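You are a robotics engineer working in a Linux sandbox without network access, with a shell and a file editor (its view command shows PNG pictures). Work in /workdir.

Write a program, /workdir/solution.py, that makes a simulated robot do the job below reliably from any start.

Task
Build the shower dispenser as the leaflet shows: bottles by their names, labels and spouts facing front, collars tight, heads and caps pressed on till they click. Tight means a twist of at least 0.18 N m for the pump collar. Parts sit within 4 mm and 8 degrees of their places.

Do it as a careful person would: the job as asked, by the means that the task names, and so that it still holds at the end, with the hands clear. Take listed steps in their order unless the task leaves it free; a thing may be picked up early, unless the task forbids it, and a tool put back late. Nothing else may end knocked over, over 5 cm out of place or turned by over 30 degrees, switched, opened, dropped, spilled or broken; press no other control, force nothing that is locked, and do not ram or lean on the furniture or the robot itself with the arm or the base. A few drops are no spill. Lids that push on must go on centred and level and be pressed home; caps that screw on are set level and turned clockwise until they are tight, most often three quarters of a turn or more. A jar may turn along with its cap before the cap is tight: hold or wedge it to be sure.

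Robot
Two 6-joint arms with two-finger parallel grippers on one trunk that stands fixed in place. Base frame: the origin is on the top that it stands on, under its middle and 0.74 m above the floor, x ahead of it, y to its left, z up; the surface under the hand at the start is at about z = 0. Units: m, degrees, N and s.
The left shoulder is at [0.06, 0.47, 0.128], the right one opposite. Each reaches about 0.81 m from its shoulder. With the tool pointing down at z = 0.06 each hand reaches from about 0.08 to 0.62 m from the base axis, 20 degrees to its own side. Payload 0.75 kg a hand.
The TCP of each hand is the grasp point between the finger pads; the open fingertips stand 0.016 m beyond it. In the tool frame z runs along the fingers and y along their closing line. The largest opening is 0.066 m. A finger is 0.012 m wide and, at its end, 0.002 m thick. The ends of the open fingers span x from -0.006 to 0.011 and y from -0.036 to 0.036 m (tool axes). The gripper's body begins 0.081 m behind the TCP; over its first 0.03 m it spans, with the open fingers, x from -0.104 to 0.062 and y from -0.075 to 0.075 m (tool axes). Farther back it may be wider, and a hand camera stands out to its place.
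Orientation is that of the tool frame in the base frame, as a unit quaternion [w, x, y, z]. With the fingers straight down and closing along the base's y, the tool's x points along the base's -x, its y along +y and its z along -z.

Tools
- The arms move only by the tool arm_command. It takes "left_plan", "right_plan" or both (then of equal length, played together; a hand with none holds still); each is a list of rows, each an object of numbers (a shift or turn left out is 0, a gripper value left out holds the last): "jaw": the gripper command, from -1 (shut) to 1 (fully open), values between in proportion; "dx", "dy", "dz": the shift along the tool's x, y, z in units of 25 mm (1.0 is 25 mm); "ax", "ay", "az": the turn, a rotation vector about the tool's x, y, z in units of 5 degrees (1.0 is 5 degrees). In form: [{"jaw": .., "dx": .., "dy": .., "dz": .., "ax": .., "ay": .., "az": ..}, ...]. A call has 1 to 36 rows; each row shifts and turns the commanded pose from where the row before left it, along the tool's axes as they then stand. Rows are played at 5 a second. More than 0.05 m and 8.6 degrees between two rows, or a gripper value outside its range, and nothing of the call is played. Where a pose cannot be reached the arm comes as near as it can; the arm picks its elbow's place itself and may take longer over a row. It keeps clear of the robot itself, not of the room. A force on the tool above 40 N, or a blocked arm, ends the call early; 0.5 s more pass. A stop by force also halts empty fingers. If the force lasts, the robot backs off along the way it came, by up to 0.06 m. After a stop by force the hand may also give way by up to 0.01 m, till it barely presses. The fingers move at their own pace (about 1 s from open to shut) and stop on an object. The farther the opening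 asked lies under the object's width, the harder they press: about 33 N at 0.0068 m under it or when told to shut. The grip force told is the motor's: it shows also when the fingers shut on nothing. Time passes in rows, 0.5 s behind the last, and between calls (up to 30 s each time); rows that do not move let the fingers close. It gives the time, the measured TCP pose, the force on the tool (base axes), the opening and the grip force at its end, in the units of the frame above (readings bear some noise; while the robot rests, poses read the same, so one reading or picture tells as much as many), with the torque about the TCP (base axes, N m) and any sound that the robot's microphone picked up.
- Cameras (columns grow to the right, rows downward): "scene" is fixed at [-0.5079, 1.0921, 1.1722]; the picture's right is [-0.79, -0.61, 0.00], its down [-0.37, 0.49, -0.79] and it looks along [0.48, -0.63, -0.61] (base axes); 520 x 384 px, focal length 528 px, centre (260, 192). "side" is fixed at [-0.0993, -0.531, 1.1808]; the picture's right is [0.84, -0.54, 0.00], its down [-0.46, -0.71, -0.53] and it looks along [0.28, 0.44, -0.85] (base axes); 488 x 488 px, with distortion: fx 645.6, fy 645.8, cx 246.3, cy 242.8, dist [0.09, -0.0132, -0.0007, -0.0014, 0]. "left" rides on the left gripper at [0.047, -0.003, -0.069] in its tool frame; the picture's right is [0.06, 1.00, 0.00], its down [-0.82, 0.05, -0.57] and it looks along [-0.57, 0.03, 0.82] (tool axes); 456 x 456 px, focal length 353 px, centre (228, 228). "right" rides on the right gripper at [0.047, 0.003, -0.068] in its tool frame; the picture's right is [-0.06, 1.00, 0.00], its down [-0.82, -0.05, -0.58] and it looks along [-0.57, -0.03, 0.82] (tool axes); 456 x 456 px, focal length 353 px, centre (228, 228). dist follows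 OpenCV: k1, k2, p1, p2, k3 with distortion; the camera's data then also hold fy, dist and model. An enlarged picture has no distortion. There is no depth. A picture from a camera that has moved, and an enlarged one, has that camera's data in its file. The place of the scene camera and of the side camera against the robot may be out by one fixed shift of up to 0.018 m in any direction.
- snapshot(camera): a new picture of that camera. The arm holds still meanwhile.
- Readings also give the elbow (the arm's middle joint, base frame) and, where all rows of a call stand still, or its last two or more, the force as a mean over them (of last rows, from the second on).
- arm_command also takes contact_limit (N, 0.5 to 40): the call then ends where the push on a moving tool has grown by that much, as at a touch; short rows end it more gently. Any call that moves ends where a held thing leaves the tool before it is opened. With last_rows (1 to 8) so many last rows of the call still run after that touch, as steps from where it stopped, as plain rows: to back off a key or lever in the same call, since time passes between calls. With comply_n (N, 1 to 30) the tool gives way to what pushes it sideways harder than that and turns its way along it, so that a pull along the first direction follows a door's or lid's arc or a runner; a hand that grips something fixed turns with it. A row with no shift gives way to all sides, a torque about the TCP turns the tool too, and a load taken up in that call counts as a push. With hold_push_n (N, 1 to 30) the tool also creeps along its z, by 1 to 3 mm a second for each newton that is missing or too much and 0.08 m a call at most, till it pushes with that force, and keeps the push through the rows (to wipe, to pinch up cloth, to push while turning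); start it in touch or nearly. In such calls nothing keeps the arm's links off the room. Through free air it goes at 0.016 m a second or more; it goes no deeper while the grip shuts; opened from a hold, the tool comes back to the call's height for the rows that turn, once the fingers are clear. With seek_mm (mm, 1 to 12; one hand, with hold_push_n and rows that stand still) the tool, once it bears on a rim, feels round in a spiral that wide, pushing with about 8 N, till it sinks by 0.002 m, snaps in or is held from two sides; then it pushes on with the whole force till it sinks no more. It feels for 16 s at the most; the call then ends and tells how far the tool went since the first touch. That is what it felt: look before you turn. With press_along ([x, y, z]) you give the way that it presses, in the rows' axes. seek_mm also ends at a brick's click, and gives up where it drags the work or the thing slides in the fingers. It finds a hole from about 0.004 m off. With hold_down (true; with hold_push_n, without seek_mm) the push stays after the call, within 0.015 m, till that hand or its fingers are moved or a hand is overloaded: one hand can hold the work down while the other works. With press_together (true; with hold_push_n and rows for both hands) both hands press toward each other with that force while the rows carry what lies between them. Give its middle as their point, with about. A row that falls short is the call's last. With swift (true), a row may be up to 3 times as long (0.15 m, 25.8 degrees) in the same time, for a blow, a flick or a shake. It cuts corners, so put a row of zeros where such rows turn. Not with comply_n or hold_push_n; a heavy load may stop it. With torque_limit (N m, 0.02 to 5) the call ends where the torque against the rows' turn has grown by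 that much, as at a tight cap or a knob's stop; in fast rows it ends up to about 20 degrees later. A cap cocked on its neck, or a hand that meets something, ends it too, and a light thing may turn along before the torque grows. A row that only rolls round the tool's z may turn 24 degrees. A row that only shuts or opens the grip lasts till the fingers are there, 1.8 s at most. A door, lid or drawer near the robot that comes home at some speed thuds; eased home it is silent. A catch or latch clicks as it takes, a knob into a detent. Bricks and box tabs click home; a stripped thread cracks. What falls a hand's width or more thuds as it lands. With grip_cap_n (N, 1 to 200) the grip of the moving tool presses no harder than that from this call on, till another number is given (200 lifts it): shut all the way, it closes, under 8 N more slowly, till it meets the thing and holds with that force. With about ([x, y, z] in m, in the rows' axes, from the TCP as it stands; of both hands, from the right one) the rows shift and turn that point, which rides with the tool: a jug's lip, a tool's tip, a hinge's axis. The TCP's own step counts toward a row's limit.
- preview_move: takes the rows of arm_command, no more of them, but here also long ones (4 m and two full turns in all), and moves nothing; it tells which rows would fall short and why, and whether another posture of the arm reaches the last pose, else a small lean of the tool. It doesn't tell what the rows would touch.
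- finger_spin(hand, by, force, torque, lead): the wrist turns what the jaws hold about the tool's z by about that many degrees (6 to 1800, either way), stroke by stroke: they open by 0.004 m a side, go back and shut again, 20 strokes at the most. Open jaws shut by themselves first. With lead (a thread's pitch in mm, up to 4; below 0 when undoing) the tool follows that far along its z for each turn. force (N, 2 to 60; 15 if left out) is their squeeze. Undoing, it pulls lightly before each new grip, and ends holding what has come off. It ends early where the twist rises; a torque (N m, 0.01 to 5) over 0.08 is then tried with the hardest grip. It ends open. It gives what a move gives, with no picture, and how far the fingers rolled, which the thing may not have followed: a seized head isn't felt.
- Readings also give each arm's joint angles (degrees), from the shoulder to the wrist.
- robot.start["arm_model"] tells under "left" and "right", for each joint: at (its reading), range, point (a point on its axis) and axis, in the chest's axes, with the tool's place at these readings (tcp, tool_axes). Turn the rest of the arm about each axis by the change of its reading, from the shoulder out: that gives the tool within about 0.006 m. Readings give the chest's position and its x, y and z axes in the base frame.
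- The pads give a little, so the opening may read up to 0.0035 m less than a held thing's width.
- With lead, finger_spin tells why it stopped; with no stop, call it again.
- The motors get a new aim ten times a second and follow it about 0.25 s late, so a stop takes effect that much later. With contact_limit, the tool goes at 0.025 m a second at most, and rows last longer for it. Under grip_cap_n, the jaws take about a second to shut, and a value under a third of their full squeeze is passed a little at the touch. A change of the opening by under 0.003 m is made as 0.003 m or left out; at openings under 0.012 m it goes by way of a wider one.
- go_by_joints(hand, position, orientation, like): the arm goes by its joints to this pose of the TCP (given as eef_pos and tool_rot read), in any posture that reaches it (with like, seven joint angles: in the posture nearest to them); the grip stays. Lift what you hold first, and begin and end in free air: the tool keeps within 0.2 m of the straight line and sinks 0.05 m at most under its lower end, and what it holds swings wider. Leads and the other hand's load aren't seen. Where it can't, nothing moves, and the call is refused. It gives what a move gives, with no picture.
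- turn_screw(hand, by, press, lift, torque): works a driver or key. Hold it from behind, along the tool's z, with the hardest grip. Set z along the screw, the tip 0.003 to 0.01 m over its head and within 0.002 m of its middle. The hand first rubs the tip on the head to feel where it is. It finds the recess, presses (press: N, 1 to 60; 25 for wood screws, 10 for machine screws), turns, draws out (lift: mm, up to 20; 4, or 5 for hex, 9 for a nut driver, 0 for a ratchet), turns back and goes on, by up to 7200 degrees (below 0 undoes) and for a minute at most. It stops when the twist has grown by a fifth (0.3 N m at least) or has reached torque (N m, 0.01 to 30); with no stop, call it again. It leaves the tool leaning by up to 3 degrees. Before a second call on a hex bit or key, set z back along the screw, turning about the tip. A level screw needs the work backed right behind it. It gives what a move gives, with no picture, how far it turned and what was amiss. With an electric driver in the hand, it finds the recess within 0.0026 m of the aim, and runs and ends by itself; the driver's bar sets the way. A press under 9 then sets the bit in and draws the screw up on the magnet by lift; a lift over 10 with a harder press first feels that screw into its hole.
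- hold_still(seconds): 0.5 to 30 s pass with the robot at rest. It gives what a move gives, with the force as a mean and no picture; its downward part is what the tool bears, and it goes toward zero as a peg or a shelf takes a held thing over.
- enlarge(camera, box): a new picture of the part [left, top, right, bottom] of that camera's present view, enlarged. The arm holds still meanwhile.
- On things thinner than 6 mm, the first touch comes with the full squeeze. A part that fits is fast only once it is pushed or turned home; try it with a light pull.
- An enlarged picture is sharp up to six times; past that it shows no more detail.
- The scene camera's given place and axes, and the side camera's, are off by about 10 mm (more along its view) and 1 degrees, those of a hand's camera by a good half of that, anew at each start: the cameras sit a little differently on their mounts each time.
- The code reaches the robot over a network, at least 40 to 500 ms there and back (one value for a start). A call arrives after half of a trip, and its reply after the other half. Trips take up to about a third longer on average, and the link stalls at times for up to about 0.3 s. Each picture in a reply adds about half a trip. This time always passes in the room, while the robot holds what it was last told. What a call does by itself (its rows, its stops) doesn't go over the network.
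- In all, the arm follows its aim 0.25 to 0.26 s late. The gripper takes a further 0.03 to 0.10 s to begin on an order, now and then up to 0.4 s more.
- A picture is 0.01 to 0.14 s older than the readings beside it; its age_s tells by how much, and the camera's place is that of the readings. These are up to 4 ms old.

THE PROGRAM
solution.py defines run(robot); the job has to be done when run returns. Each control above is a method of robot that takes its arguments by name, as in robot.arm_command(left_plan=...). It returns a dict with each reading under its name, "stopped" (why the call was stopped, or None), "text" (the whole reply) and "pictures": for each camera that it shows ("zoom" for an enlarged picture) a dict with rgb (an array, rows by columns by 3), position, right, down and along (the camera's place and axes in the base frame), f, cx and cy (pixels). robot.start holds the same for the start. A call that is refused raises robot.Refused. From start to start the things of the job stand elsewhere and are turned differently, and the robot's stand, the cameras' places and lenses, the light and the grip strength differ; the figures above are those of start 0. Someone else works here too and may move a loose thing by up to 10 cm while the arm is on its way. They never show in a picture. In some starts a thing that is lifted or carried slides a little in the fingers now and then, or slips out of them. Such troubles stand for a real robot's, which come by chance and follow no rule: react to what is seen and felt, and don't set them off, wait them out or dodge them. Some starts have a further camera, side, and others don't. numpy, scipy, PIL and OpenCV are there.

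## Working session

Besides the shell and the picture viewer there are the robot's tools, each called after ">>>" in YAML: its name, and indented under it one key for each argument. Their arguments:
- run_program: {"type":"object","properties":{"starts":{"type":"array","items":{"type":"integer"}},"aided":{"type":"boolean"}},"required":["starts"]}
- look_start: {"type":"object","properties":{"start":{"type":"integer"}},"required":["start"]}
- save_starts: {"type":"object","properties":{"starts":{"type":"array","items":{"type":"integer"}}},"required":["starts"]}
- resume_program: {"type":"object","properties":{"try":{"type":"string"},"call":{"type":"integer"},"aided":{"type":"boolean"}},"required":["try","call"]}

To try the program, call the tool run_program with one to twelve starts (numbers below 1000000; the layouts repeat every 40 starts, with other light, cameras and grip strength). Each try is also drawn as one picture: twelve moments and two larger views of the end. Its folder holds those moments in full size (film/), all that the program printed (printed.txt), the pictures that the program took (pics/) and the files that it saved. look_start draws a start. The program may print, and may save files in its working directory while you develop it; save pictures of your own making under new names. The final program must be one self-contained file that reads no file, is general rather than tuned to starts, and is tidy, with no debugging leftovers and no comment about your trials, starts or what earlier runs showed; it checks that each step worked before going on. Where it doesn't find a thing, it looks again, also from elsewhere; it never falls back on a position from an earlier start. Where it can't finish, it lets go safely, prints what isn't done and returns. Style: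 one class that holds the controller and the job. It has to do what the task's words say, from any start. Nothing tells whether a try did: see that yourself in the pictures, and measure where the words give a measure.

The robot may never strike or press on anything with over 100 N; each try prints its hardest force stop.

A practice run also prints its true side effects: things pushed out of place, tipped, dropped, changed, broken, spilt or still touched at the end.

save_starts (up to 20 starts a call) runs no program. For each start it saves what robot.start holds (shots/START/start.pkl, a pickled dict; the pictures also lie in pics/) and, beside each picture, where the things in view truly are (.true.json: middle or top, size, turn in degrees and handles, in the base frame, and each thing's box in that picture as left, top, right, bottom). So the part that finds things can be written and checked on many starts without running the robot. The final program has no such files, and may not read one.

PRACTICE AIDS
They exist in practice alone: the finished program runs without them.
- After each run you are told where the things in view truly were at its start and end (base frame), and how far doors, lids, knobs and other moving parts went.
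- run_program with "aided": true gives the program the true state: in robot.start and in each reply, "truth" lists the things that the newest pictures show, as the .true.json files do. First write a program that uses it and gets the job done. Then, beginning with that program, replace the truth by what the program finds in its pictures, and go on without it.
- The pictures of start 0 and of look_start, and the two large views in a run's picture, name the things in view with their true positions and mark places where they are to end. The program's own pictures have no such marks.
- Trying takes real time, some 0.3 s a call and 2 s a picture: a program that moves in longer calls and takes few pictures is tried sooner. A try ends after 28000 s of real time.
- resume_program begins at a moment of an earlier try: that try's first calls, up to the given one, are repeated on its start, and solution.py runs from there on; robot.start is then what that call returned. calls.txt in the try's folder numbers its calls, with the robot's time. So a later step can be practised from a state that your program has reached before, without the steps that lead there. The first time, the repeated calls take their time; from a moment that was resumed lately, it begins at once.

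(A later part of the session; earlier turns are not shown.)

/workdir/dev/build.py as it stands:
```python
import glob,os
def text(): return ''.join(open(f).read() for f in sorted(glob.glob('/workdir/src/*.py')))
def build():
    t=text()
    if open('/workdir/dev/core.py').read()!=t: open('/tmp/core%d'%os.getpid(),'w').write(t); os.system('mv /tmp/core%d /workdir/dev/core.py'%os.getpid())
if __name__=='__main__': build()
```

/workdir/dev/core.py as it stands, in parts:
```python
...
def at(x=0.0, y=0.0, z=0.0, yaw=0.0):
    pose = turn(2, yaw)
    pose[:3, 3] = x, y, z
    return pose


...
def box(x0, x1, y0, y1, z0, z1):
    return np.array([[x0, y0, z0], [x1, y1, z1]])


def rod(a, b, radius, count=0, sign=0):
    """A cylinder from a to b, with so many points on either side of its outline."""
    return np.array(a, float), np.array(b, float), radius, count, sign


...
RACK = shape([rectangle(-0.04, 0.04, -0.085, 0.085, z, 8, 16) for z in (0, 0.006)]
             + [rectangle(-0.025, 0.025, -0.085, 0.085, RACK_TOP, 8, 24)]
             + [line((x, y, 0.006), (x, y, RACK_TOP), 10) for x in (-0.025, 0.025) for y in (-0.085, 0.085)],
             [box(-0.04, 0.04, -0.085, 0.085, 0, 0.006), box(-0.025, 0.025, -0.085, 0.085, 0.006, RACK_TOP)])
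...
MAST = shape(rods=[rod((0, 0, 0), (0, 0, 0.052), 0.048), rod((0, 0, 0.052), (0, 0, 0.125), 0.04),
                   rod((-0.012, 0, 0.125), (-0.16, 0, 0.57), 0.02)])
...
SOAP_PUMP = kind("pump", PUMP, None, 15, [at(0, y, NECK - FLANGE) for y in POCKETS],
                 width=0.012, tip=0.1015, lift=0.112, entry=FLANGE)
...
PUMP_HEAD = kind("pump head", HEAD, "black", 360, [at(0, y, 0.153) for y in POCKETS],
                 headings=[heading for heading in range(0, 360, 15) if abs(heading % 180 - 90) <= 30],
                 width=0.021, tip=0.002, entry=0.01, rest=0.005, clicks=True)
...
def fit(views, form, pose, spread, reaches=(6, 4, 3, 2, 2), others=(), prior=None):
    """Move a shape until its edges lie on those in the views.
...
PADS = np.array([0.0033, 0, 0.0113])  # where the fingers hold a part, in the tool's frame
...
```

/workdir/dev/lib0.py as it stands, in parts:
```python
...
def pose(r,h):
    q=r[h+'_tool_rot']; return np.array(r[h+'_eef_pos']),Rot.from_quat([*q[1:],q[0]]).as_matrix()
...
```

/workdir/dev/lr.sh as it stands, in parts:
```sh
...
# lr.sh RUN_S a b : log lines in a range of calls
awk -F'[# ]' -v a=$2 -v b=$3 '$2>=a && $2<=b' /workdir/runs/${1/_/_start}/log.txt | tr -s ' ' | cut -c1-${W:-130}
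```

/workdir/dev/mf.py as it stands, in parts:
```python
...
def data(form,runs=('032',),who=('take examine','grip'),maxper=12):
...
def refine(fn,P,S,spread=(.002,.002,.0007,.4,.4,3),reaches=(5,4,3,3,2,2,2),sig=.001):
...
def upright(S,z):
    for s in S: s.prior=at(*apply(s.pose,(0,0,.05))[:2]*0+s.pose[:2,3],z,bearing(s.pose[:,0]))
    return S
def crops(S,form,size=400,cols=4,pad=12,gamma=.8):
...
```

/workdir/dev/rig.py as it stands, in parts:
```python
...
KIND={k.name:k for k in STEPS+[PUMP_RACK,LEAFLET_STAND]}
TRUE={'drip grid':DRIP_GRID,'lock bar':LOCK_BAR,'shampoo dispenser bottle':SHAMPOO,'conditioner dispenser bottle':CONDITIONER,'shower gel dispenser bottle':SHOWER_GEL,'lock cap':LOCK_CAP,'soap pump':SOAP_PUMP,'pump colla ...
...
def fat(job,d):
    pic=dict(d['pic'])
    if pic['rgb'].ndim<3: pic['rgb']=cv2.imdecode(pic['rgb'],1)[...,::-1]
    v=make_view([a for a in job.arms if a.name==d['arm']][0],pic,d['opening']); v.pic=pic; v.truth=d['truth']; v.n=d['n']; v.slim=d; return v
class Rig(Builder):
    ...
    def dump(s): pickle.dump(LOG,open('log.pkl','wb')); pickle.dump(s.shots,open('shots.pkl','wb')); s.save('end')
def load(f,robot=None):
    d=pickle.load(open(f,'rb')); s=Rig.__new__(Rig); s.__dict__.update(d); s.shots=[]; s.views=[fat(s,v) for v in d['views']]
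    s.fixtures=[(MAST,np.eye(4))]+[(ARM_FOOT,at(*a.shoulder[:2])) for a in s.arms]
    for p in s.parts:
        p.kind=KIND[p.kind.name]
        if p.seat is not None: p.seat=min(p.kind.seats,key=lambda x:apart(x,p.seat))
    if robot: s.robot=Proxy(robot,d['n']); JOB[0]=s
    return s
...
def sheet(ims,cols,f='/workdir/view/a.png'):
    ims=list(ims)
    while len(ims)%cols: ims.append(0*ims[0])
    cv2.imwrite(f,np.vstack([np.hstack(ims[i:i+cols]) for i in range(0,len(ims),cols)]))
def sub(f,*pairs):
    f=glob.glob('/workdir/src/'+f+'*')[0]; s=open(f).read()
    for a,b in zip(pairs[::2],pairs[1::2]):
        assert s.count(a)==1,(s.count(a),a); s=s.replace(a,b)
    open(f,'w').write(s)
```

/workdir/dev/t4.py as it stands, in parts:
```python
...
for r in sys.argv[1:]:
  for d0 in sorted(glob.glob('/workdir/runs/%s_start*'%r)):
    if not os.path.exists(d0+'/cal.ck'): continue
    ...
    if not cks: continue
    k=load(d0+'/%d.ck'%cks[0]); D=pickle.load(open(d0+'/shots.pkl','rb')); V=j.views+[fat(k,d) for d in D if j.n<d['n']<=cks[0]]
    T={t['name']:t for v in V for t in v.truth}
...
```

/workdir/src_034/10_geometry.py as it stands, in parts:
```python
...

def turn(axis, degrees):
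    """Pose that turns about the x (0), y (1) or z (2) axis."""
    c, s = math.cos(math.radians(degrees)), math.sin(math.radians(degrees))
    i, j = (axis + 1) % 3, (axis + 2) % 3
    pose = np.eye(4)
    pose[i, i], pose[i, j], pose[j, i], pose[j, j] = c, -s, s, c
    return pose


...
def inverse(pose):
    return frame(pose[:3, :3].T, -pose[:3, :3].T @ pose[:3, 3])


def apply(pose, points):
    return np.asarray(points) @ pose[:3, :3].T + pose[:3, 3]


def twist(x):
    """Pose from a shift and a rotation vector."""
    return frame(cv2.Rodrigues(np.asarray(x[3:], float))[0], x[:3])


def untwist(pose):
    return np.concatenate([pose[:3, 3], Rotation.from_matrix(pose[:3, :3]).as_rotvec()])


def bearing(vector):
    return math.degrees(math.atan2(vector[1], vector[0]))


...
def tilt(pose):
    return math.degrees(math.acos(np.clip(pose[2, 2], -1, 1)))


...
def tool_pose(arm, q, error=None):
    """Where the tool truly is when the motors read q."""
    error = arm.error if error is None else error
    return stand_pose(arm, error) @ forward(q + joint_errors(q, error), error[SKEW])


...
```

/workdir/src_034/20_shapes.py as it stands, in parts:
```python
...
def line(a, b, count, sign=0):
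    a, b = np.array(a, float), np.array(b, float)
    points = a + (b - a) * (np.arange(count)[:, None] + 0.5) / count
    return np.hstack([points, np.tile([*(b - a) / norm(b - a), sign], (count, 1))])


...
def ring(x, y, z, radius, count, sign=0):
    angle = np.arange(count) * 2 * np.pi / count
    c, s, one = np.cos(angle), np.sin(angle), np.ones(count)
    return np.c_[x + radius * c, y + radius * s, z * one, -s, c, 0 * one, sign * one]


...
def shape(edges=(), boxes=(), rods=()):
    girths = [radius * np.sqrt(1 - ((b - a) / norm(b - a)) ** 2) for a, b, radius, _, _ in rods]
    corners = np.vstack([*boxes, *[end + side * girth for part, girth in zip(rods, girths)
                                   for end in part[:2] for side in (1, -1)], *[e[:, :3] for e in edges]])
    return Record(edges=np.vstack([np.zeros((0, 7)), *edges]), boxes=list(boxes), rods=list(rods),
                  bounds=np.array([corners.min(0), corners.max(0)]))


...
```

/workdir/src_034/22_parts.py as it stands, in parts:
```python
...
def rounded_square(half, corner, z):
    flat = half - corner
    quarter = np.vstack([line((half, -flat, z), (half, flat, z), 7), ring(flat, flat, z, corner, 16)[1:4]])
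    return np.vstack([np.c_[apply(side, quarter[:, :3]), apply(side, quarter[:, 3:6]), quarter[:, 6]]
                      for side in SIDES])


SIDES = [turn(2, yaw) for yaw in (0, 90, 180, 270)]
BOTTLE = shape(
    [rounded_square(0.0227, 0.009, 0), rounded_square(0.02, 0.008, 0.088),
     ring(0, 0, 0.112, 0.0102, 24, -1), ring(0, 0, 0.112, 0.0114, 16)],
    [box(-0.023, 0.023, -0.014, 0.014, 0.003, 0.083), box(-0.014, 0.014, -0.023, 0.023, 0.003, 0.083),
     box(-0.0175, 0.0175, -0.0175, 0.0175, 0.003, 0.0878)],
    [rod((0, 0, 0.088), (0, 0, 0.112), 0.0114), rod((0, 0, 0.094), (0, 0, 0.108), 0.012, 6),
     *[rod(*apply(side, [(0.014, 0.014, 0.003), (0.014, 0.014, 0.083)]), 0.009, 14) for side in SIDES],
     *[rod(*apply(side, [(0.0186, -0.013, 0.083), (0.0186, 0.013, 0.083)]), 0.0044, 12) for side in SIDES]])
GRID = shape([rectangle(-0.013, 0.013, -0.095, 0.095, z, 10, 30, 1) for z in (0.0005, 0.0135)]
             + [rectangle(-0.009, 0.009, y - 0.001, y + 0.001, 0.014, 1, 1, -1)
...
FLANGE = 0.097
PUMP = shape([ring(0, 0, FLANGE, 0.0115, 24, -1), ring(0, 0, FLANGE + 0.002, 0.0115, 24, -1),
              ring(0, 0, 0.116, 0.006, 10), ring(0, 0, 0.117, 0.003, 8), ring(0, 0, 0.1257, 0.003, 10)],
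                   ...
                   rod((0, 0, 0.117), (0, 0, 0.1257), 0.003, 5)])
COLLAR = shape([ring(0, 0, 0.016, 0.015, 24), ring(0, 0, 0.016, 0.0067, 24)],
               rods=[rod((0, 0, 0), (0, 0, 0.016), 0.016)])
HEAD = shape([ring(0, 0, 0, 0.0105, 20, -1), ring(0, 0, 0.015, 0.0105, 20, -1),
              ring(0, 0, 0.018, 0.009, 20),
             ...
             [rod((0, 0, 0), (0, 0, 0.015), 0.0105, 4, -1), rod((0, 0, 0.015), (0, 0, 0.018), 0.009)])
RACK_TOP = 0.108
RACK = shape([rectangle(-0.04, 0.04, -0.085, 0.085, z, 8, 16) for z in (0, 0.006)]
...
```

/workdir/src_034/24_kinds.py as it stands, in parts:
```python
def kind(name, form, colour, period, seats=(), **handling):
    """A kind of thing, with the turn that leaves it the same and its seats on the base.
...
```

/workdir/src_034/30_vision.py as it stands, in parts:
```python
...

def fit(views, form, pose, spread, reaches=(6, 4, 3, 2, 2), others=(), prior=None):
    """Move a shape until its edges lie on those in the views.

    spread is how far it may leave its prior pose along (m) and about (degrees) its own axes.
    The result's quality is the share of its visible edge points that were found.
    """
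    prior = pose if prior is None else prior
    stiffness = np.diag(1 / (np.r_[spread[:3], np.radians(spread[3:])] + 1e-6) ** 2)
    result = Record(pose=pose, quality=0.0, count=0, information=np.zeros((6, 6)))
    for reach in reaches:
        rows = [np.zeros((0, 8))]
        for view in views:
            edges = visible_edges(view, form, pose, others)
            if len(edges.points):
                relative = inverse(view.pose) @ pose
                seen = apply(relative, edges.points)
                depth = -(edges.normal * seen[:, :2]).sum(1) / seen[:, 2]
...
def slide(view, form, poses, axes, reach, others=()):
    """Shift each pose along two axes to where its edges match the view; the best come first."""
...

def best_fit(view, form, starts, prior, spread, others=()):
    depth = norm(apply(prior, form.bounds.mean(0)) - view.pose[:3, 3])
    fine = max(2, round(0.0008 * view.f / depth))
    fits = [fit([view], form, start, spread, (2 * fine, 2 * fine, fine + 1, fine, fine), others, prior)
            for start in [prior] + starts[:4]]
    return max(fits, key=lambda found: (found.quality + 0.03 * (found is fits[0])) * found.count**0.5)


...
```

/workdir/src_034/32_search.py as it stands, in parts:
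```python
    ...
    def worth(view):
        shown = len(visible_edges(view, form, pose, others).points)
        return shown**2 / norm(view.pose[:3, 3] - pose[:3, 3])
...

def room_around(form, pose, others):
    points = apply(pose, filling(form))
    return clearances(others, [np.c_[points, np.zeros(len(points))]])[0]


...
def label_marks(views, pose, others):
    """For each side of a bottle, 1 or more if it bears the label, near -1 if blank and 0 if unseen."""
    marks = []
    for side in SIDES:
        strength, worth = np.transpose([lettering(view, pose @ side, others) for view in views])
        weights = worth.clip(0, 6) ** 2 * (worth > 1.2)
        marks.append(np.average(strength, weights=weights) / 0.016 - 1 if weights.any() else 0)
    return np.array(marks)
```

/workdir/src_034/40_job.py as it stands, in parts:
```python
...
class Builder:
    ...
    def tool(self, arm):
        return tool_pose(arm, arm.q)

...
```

View /workdir/view/a.png

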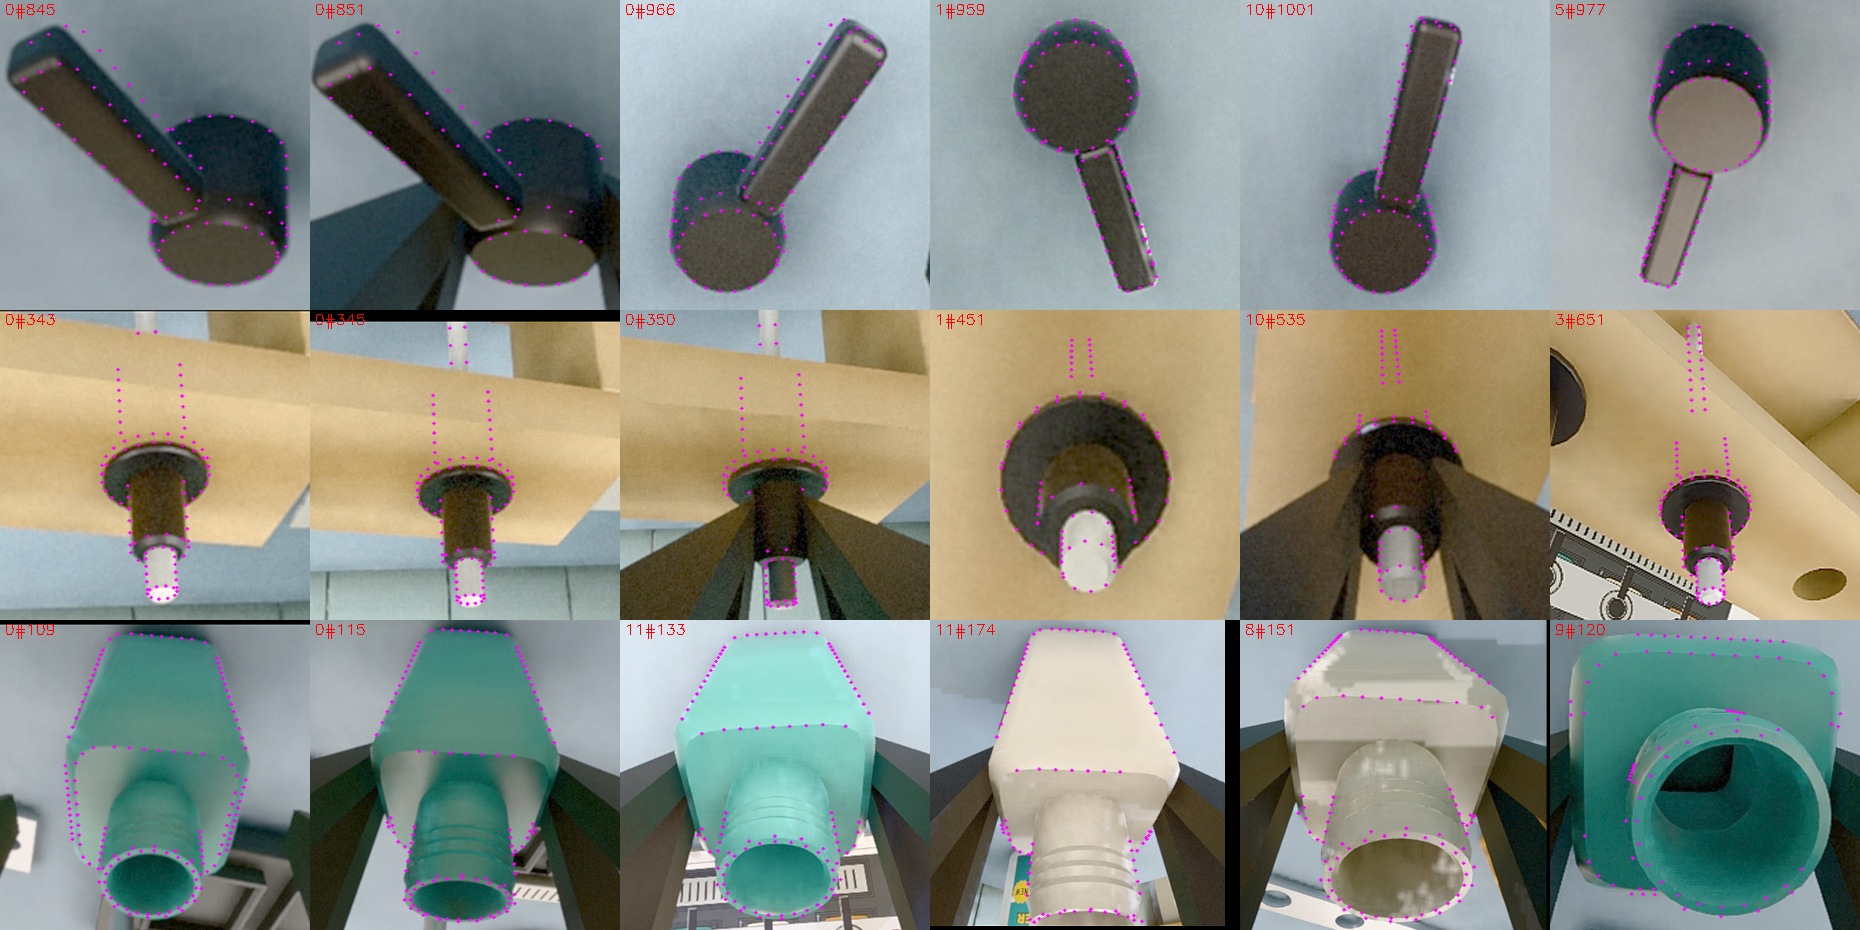

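```bash
cd /workdir/dev && cat > m2.py <<'E'
from mf import *
W=('still_there examine','grip'); ims=[]
def show(S,F,idx): crops([S[i%len(S)] for i in idx],F,310,6,gamma=.55); ims.append(cv2.imread('../view/a.png'))
def head(rf,zf,r,zs,rt,zt,x0,w,z0,z1,c):
    return shape([ring(0,0,zf,rf,20,-1),ring(0,0,zt,rt,20),*[line((x0,-.0025,z),(x0,.0025,z),3) for z in (z0+.0004,z1-.0004)]],
      [box(x0+.0002,-.01,-w+c,w-c,z0+.0001,z1-.0001),box(x0+.0002,-.01,-w+.0001,w-.0001,z0+c,z1-c)],
      [rod((0,0,zf+.0002),(0,0,zs),r,4,-1),rod((0,0,zs),(0,0,zt),rt-.0001),*[rod((x0+.001,y,z),(-.011,y,z),c,8) for y in(c-w,w-c) for z in(z0+c,z1-c)]])
S=upright(data(HEAD,('034',),W,9),0)
F=refine(head,dict(rf=.0105,zf=0,r=.0105,zs=.015,rt=.009,zt=.018,x0=-.0395,w=.0037,z0=.0125,z1=.017,c=.001),S); show(S,F,[1,2,7,16,25,38])
def pump(rf,z0,z1,r,zs,rs,zt,ri,zi):
    return shape([ring(0,0,z0,rf,24,-1),ring(0,0,z1,rf,24,-1),ring(0,0,zs,r,10),ring(0,0,zi,rs,8),ring(0,0,zt,rs,10)],
      rods=[rod((0,0,z0),(0,0,z1),rf),rod((0,0,z1),(0,0,zs),r,6,-1),rod((0,0,zi),(0,0,zt),rs,5)])
S=data(PUMP,('034',),W,9); S=[s for s in S if s.pose[2,3]<.02]
for s in S: s.prior=at(*apply(s.pose,(0,0,.11))[:2],.011,bearing(s.pose[:,0])); s.pose=s.prior
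F=refine(pump,dict(rf=.0115,z0=.098,z1=.099,r=.006,zs=.116,rs=.003,zt=.1257,ri=.004,zi=.117),S,(.002,.002,.0007,.3,.3,.01)); show(S,F,[0,1,2,13,26,40])
def bottle(foot,footz,top,topc,topz,ri,ro,nz,thread,cr,half,sz,rn):
    f=half-cr
    return shape([rounded_square(foot,.009,footz),rounded_square(half,cr,sz),rounded_square(top,topc,topz),ring(0,0,nz,ri,24,0),ring(0,0,nz,ro,24)],
     [box(-0.0225, 0.0225, -0.014, 0.014, 0.003, sz), box(-0.014, 0.014, -0.0225, 0.0225, 0.003, sz),box(-0.0195, 0.0195, -0.014, 0.014, 0.003, topz-.0001),box(-0.014, 0.014,-0.0195, 0.0195, 0.003, topz-.0001)],
     [rod((0,0,.088),(0,0,nz),ro-.0001),rod((0,0,.098),(0,0,.108),thread,6),
      *[rod(*apply(side,[(f,f,.003),(f,f,sz)]),cr,14) for side in SIDES]])
S=upright(data(BOTTLE,('034',),W,9),0)
F=refine(bottle,dict(foot=.0227,footz=0,top=.02,topc=.008,topz=.088,ri=.0102,ro=.0117,nz=.112,thread=.012,cr=.009,half=.023,sz=.082,rn=.0115),S); show(S,F,[1,2,29,32,95,101])
sheet(ims,1)
E
python3 m2.py
```

```text
q 0.879 q 0.886 q 0.888 q 0.885 q 0.854 q 0.859 q 0.858 
 {'rf': '10.23±0.04', 'zf': '-0.24±0.31', 'r': '10.31±0.03', 'zs': '15.00±1.00', 'rt': '8.98±0.03', 'zt': '17.94±0.24', 'x0': '-39.56±0.11', 'w': '3.78±0.01', 'z0': '11.35±0.29', 'z1': '17.03±0.26', 'c': '1.41±0.08'}
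 n 72 dz -0.01 sd 0.29 tilt sd [0.05 0.09]
q 0.870 q 0.918 q 0.871 q 0.878 q 0.778 q 0.776 q 0.774 
 {'rf': '11.46±0.02', 'z0': '98.96±0.21', 'z1': '98.96±0.21', 'r': '5.57±0.02', 'zs': '115.95±0.18', 'rs': '3.05±0.01', 'zt': '126.17±0.16', 'ri': '4.00±1.00', 'zi': '117.16±0.18'}
 n 96 dz 0.01 sd 0.33 tilt sd [0.05 0.06]
q 0.709 q 0.714 q 0.691 q 0.724 q 0.674 q 0.686 q 0.694 
 {'foot': '22.85±0.06', 'footz': '0.85±0.42', 'top': '19.97±0.04', 'topc': '8.12±0.05', 'topz': '87.90±0.16', 'ri': '9.68±0.02', 'ro': '11.02±0.02', 'nz': '111.91±0.12', 'thread': '11.94±0.02', 'cr': '9.08±0.06', 'half': '23.05±0.04', 'sz': '82.29±0.17', 'rn': '11.50±1.00'}
 n 108 dz -0.01 sd 0.50 tilt sd [0.13 0.17]
```

View /workdir/view/a.png

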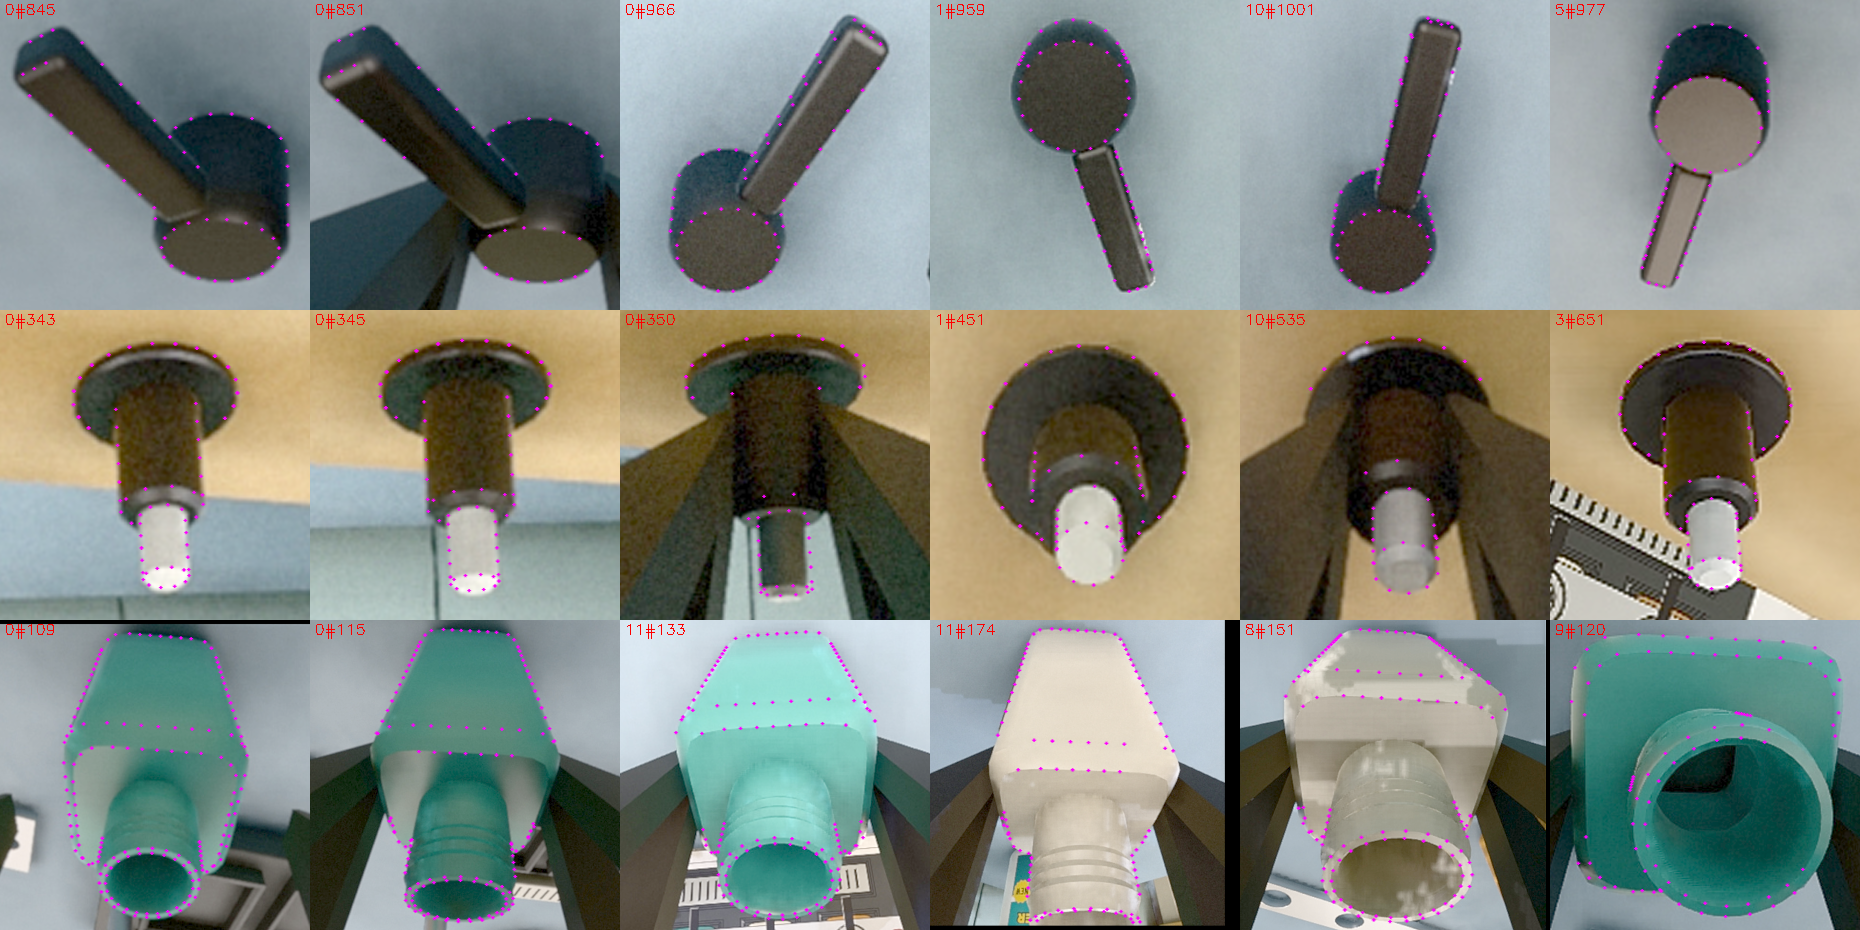

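```bash
cd /workdir/dev && cat > s1.py <<'E'
from rig import *
s=open('/workdir/src/22_parts.py').read()
a=s.index('BOTTLE = shape('); b=s.index('GRID = shape(')
s=s[:a]+'''BOTTLE = shape(
    [rounded_square(0.0229, 0.009, 0.0007), rounded_square(0.02, 0.008, 0.088),
     ring(0, 0, 0.112, 0.0097, 24), ring(0, 0, 0.112, 0.011, 16)],
    [box(-x, x, -y, y, 0.003, top) for half, top in ((0.023, 0.0823), (0.0195, 0.0879))
     for x, y in ((half, 0.014), (0.014, half))],
    [rod((0, 0, 0.088), (0, 0, 0.112), 0.0109), rod((0, 0, 0.098), (0, 0, 0.108), 0.012, 6),
     *[rod(*apply(side, [(0.014, 0.014, 0.003), (0.014, 0.014, 0.0823)]), 0.009, 14) for side in SIDES],
     *[rod(*apply(side, [(0.021, -0.013, 0.082), (0.021, 0.013, 0.082)]), 0.002, 10) for side in SIDES]])
'''+s[b:]
a=s.index('PUMP = shape('); b=s.index('COLLAR = shape(')
s=s[:a]+'''PUMP = shape([ring(0, 0, 0.099, 0.0115, 36, -1), ring(0, 0, 0.116, 0.0056, 10),
              ring(0, 0, 0.117, 0.003, 8), ring(0, 0, 0.126, 0.003, 10)],
             rods=[rod((0, 0, 0), (0, 0, 0.069), 0.002, 12), rod((0, 0, 0.069), (0, 0, FLANGE), 0.007, 10),
                   rod((0, 0, FLANGE), (0, 0, 0.099), 0.0115), rod((0, 0, 0.099), (0, 0, 0.116), 0.0056, 6, -1),
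                   rod((0, 0, 0.117), (0, 0, 0.126), 0.003, 5)])
'''+s[b:]
a=s.index('HEAD = shape('); b=s.index('RACK_TOP = ')
s=s[:a]+'''SPOUT = box(-0.0394, -0.01, -0.0033, 0.0033, 0.0119, 0.0165)
HEAD = shape([ring(0, 0, 0, 0.0103, 20, -1), ring(0, 0, 0.018, 0.009, 20),
              *[line((-0.0395, -0.0025, z), (-0.0395, 0.0025, z), 3) for z in (0.0118, 0.0166)]], [SPOUT],
             [rod((0, 0, 0), (0, 0, 0.015), 0.0103, 4, -1), rod((0, 0, 0.015), (0, 0, 0.018), 0.0089),
              *[rod((-0.0385, y, z), (-0.011, y, z), 0.0014, 10)
                for y in (-0.0024, 0.0024) for z in (0.0128, 0.0156)]])
'''+s[b:]
open('/workdir/src/22_parts.py','w').write(s)
sub('32','''        weights = worth.clip(0, 6) ** 2 * (worth > 1.2)
''','''        weights = worth.clip(0, 6) ** 2 * ((worth > 2) | (worth > 1.2) & (strength > 0.024))
''')
E
python3 s1.py; cat > carry.py <<'E'
"""offline replay of carries: carries(run dir) -> [(kind, [views with .first mark])]"""
from rig import *
import re
def carries(d0):
    j=load(d0+'/end.ck'); D={d['n']:d for d in pickle.load(open(d0+'/shots.pkl','rb'))}; out=[]; kind=None
    for l in open(d0+'/log.txt'):
        w=l.split()
        if len(w)<2: continue
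        if w[1]=='INSTALL': kind=KIND[' '.join(w[2:-2])]
        if w[1]=='plan': out.append(Record(kind=kind,plan=' '.join(w[2:5]),views=[]))
        if w[1]=='grip':
            d=D[int(w[0][1:])]; v=fat(j,d); v.old=v.pose@[r for f,r in d['marks'] if np.allclose(f.bounds,kind.form.bounds,atol=.0015)][-1]
            v.tool=tool_pose(v.arm,v.q); v.tag=d0.split('/')[-1].replace('start','')+'#%d'%d['n']
            T=[t for t in v.truth or [] if TRUE.get(t['name']) is kind]
            v.true=min(T,key=lambda t:norm(apply(v.old,kind.form.bounds.mean(0))-t['centre'])) if T else None
            out[-1].views.append(v)
    return [c for c in out if c.views and all(v.true for v in c.views)]
def each(fn,runs):
    from multiprocessing import Pool
    with Pool(os.cpu_count()) as p: return sum(p.map(fn,sorted(sum([glob.glob('/workdir/runs/%s_start*'%r) for r in runs],[]))),[])
E
nproc; free -g | head -2
```

```text
2
               total        used        free      shared  buff/cache   available
Mem:               3           0           3           0           0           3
```

```bash
cd /workdir/dev && cat > s1.py <<'E'
from rig import *
sub('32','''def room_around(''','''def in_fingers(view, kind, tool, in_hand):
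    """Fit a held part, which may have slid down between the pads or swung about them."""
    def swung(angles, drops):
        return [at(z=-drop) @ tool @ at(*PADS) @ turn(1, angle) @ at(*-PADS) @ in_hand
                for angle in angles for drop in drops]

    def fitted(start):
        return best_fit(view, kind.form, [], start, (0.001, 0.001, 0.001, 1, 1, 1))

    drops = np.arange(0, min(kind.form.bounds[1, 2] - kind.tip, 0.03), 0.012)
    rolled = [tool @ in_hand @ turn(2, yaw) for yaw in range(-30, 31, 3) if kind is PUMP_HEAD]
    best = fitted(tool @ in_hand)
    for poses in (swung(range(-24, 25, 4), drops) + rolled, swung(range(-96, 97, 6), drops)):
        moved = [fitted(start) for start in slide(view, kind.form, poses, tool[:3, [0, 2]].T, 0.009)[:6]]
        best = max([best] + moved, key=lambda found: found.quality + 0.1 * (found is best))
        if best.quality > 0.55:
            break
    return best


def room_around(''')
E
python3 s1.py; cat > c1.py <<'E'
from carry import *
def one(d0):
    R=[]
    for c in carries(d0):
        v=c.views[0]; k=c.kind; g=apply(v.old,(0,0,k.tip)); P=at(*g,bearing(v.old[:,0]))@at(z=-k.tip); h=inverse(v.tool)@P; mid=k.form.bounds.mean(0); off=None
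        for v in c.views:
            f=in_fingers(v,k,v.tool,h); h=inverse(v.tool)@f.pose; e=(apply(f.pose,mid)-v.true['centre'])*1e3; eo=(apply(v.old,mid)-v.true['centre'])*1e3
            if off is None: off=(apply(P,mid)-v.true['centre'])*1e3
            R.append((k.name.split()[-1],v.tag,c.plan,f.quality,f.count,e-off,eo-off,tilt(f.pose),tilt(v.old),v.true['tilt']))
    return R
if __name__=='__main__':
    R=each(one,sys.argv[1:]); pickle.dump(R,open('/tmp/R.pkl','wb'))
    for n in sorted({r[0] for r in R}):
        S=[r for r in R if r[0]==n]; print(n,len(S),'q',np.percentile([r[3] for r in S],[0,2,10,50]).round(2),'n',np.percentile([r[4] for r in S],[0,10,50]),'tilt err new/old',np.percentile([abs(r[7]-r[9]) for r in S],[50,90,97]).round(1),np.percentile([abs(r[8]-r[9]) for r in S],[50,90,97]).round(1))
    for r in R:
        if abs(r[7]-r[9])>2.5 or norm(r[5])>4 or r[3]<.45: print(*r[:3],'q%.2f n%d'%r[3:5],r[5].round(1),'tilt %.1f old %.1f true %d'%r[7:])
E
time python3 c1.py 034
```

```text
bar 37 q [0.65 0.65 0.7  0.85] n [ 72.  95. 122.] tilt err new/old [0.3 0.6 0.8] [0.3 0.6 0.8]
bottle 151 q [0.49 0.51 0.66 0.78] n [ 76.  85. 112.] tilt err new/old [0.3 0.7 3.5] [0.4 1.3 2.8]
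cap 68 q [0.69 0.74 0.79 0.86] n [28. 28. 30.] tilt err new/old [0.3 0.7 0.9] [0.3 0.7 0.9]
collar 96 q [0.57 0.69 0.82 0.95] n [40. 40. 40.] tilt err new/old [0.2 0.6 1.8] [0.3 0.7 0.8]
grid 36 q [0.9  0.9  0.9  0.95] n [104. 104. 110.] tilt err new/old [0.4 0.7 1.6] [0.4 0.8 1.5]
head 80 q [0.72 0.75 0.79 0.91] n [31. 34. 52.] tilt err new/old [0.4 0.9 2.2] [ 0.6  1.6 39.7]
pump 106 q [0.42 0.44 0.51 0.67] n [31. 53. 71.] tilt err new/old [0.4 3.5 3.9] [0.5 3.7 6.7]
pump 034_0#350 right 105 40 q0.42 n73 [ 0.6  0.2 -0.5] tilt 0.5 old 0.4 true 0
pump 034_1#506 right 285 0 q0.56 n53 [2.2 0.8 2.2] tilt 4.0 old 0.4 true 0
pump 034_10#435 right 120 20 q0.44 n79 [ 0.3  0.2 -0.5] tilt 0.1 old 0.3 true 0
head 034_10#1006 right 285 0 q0.84 n53 [ 0.1  0.3 -0.9] tilt 3.7 old 1.2 true 0
bottle 034_2#249 left 0 -20 q0.58 n90 [-7.1 -0.3 -0.2] tilt 8.5 old 0.3 true 1
bottle 034_2#253 left 0 -20 q0.53 n92 [-0.3 -1.6  0.4] tilt 4.0 old 2.8 true 0
bottle 034_2#265 left 0 -20 q0.49 n92 [ 0.8 -2.6 -0.4] tilt 0.2 old 1.0 true 6
bottle 034_2#275 left 0 -20 q0.52 n92 [ 0.5 -2.7 -0.2] tilt 0.3 old 0.8 true 6
bottle 034_2#285 left 0 -20 q0.51 n124 [ 0.4 -6.8 -4.2] tilt 6.5 old 8.2 true 9
pump 034_2#464 right 330 40 q0.55 n79 [-1.7 -5.3 -0.7] tilt 7.7 old 0.1 true 0
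pump 034_2#468 right 330 40 q0.60 n79 [-3.6 -5.8 -0.9] tilt 7.5 old 3.8 true 1
pump 034_2#473 right 330 40 q0.63 n78 [-3.7 -5.6 -2.2] tilt 3.8 old 0.2 true 4
bottle 034_3#168 left 0 -20 q0.55 n76 [-0.2 -1.4 -0.2] tilt 1.1 old 4.1 true 4
bottle 034_3#251 left 0 -20 q0.68 n88 [-0.2 -2.5  1.8] tilt 4.3 old 1.0 true 9
pump 034_3#657 right 135 20 q0.43 n81 [ 0.6  0.7 -0.8] tilt 0.5 old 0.6 true 0
pump 034_3#706 right 135 10 q0.52 n77 [-1.9 -2.1 -1.7] tilt 3.6 old 0.2 true 0
pump 034_3#710 right 135 10 q0.78 n77 [-1.7 -2.9 -1.8] tilt 3.4 old 0.5 true 0
pump 034_3#713 right 135 10 q0.80 n77 [-1.7 -2.7 -2.4] tilt 3.4 old 0.3 true 0
pump 034_4#505 right 165 30 q0.80 n75 [-1.2 -1.9 -1. ] tilt 0.4 old 0.3 true 4
pump 034_6#549 right 90 0 q0.61 n53 [ 3.6 -0.1  0.4] tilt 3.9 old 0.2 true 0
pump 034_6#553 right 90 0 q0.61 n54 [1.1 2.4 0.1] tilt 3.9 old 0.6 true 0
pump 034_6#556 right 90 0 q0.62 n54 [0.1 3.1 1. ] tilt 4.5 old 4.0 true 1
collar 034_6#894 right 315 0 q0.76 n41 [-1.9 -3.1  3.1] tilt 8.1 old 24.0 true 16
pump 034_7#368 right 270 20 q0.58 n68 [-2.7 -1.6 -1.6] tilt 3.8 old 0.2 true 0
pump 034_7#377 right 270 20 q0.66 n68 [-2.5 -2.6 -2.1] tilt 2.8 old 0.8 true 1
pump 034_8#401 right 300 30 q0.56 n69 [-3.2 -1.9 -1.1] tilt 3.8 old 3.9 true 0
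pump 034_8#405 right 300 30 q0.67 n69 [-2.2 -2.8 -1. ] tilt 0.5 old 0.6 true 4
pump 034_8#408 right 300 30 q0.68 n69 [-2.8 -2.3 -1.7] tilt 0.4 old 0.4 true 4
pump 034_8#457 right 285 10 q0.44 n69 [ 0.8  0.2 -0.9] tilt 0.2 old 0.2 true 0
bottle 034_9#135 left 0 -20 q0.51 n143 [ 0.3 -1.3 -9.2] tilt 6.7 old 6.6 true 6
collar 034_9#798 right 195 -20 q0.80 n42 [-0.3 -1.4  0.6] tilt 7.1 old 0.7 true 1
collar 034_9#801 right 195 -20 q0.57 n42 [ 0.5 -1.2  1.6] tilt 7.7 old 0.3 true 1
real	1m54.630s
user	3m34.910s
sys	0m2.662s
```

```bash
cd /workdir/dev && cat > s1.py <<'E'
from rig import *
sub('30','''def fit(views, form, pose, spread, reaches=(6, 4, 3, 2, 2), others=(), prior=None):
    """Move a shape until its edges lie on those in the views.

    spread is how far it may leave its prior pose along (m) and about (degrees) its own axes.
    The result's quality is the share of its visible edge points that were found.
    """
    prior = pose if prior is None else prior
    stiffness = np.diag(1 / (np.r_[spread[:3], np.radians(spread[3:])] + 1e-6) ** 2)
''','''def fit(views, form, pose, spread, reaches=(6, 4, 3, 2, 2), others=(), prior=None, pivot=ORIGIN):
    """Move a shape until its edges lie on those in the views.

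    spread is how far it may leave its prior pose along (m) and about (degrees) the axes of pivot,
    a frame fixed to it. The result's quality is the share of its visible edge points that were found.
    """
    prior = pose if prior is None else prior
    lever = np.array([untwist(inverse(pivot) @ twist(1e-6 * step) @ pivot) for step in np.eye(6)]) / 1e-6
    stiffness = lever / (np.r_[spread[:3], np.radians(spread[3:])] + 1e-6) ** 2 @ lever.T
''','''def best_fit(view, form, starts, prior, spread, others=()):''','''def best_fit(view, form, starts, prior, spread, others=(), pivot=ORIGIN):''',
'''fine + 1, fine, fine), others, prior)''','''fine + 1, fine, fine), others, prior, pivot)''')
sub('10','''

def turn(axis''','''
ORIGIN = np.eye(4)


def turn(axis''')
s=open('/workdir/src/32_search.py').read()
a=s.index('def in_fingers'); b=s.index('def room_around')
s=s[:a]+'''def in_fingers(view, kind, tool, in_hand, around=None):
    """Fit a held part. Unless it still stands among the things around it, it may have slid down
    between the pads or swung about them; a head may also have rolled."""
    def swung(angles):
        drops = np.arange(0, min(kind.form.bounds[1, 2] - kind.tip, 0.03), 0.012)
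        return [at(z=-drop) @ tool @ at(*PADS) @ turn(1, angle) @ at(*-PADS) @ in_hand
                for angle in angles for drop in drops]

    def fitted(start, swing):
        spread = (0.001, 0.0007, 0.001, 0.3, 0.2 if around else swing, 1)
        return best_fit(view, kind.form, [], start, spread, around or (), inverse(start) @ tool @ at(*PADS))

    best = fitted(tool @ in_hand, 0.7)
    rolled = [tool @ in_hand @ turn(2, yaw) for yaw in (range(-30, 31, 3) if kind is PUMP_HEAD else [0])]
    for poses in [rolled] if around else [rolled + swung(range(-24, 25, 4)), swung(range(-96, 97, 6))]:
        moved = [fitted(start, 3) for start in
                 slide(view, kind.form, poses, tool[:3, [0, 2]].T, 0.009, around or ())[:6]]
        best = max([best] + moved, key=lambda found: found.quality + 0.13 * (found is best))
        if best.quality > 0.55:
            break
    return best


'''+s[b:]
open('/workdir/src/32_search.py','w').write(s)
E
python3 s1.py; python3 - <<'E'
s=open('c1.py').read()
s=s.replace("f=in_fingers(v,k,v.tool,h);","f=in_fingers(v,k,v.tool,h,None if off is not None else [(RACK,at(*P[:2,3],P[2,3]-.011)) if k is SOAP_PUMP else (MAST,ORIGIN)]);")
open('c1.py','w').write(s)
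E
time python3 c1.py 034
```

```text
bar 37 q [0.65 0.66 0.7  0.85] n [ 73.  95. 122.] tilt err new/old [0.2 0.6 0.7] [0.3 0.6 0.8]
bottle 151 q [0.44 0.49 0.65 0.79] n [ 78.  83. 112.] tilt err new/old [0.2 0.7 1.4] [0.4 1.3 2.8]
cap 68 q [0.69 0.74 0.81 0.86] n [28. 28. 30.] tilt err new/old [0.2 0.6 0.6] [0.3 0.7 0.9]
collar 96 q [0.59 0.69 0.82 0.94] n [40. 40. 40.] tilt err new/old [0.2 0.5 1.3] [0.3 0.7 0.8]
grid 36 q [0.88 0.88 0.91 0.95] n [104. 104. 109.] tilt err new/old [0.2 0.5 0.7] [0.4 0.8 1.5]
head 80 q [0.64 0.69 0.76 0.91] n [31.  33.9 52. ] tilt err new/old [0.2 0.6 1.2] [ 0.6  1.6 39.7]
pump 106 q [0.55 0.57 0.61 0.72] n [27.  37.5 68.5] tilt err new/old [0.2 0.6 0.9] [0.5 3.7 6.7]
pump 034_0#350 right 105 40 q0.75 n27 [ 6.1  0.8 -1.6] tilt 0.0 old 0.4 true 0
pump 034_0#354 right 105 40 q0.63 n70 [ 5.1  3.1 -2.1] tilt 0.2 old 0.0 true 0
pump 034_0#359 right 105 40 q0.68 n70 [ 5.6  3.7 -2. ] tilt 0.3 old 0.4 true 1
bottle 034_2#249 left 0 -20 q0.44 n84 [0.2 0.  2. ] tilt 0.1 old 0.3 true 1
bottle 034_2#253 left 0 -20 q0.55 n90 [ 0.4 -2.7 -1.9] tilt 5.8 old 2.8 true 0
bottle 034_2#256 left 0 -20 q0.49 n90 [ 1.4 -3.5 -1.7] tilt 3.2 old 0.4 true 3
bottle 034_2#265 left 0 -20 q0.51 n150 [  1.2  -7.1 -23.3] tilt 5.6 old 1.0 true 6
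bottle 034_2#275 left 0 -20 q0.48 n153 [  0.4  -7.6 -23.8] tilt 6.0 old 0.8 true 6
bottle 034_2#285 left 0 -20 q0.48 n149 [ -0.5  -9.  -23.5] tilt 6.6 old 8.2 true 9
pump 034_2#473 right 330 40 q0.69 n72 [ 0.3  2.1 -1. ] tilt 7.0 old 0.2 true 4
bottle 034_3#168 left 0 -20 q0.54 n79 [-0.3 -1.5 -0.2] tilt 1.0 old 4.1 true 4
bottle 034_3#251 left 0 -20 q0.69 n88 [-0.2 -2.6  1.8] tilt 4.2 old 1.0 true 9
collar 034_6#894 right 315 0 q0.79 n42 [-1.9 -2.9  3. ] tilt 8.7 old 24.0 true 16
pump 034_9#499 right 135 30 q0.55 n70 [-3.1 -2.4  1.2] tilt 6.6 old 0.3 true 6
collar 034_9#798 right 195 -20 q0.82 n42 [-0.3 -1.3  0.5] tilt 6.3 old 0.7 true 1
collar 034_9#801 right 195 -20 q0.59 n42 [ 0.4 -1.1  1.6] tilt 6.8 old 0.3 true 1
real	1m43.056s
user	3m11.074s
sys	0m2.554s
```

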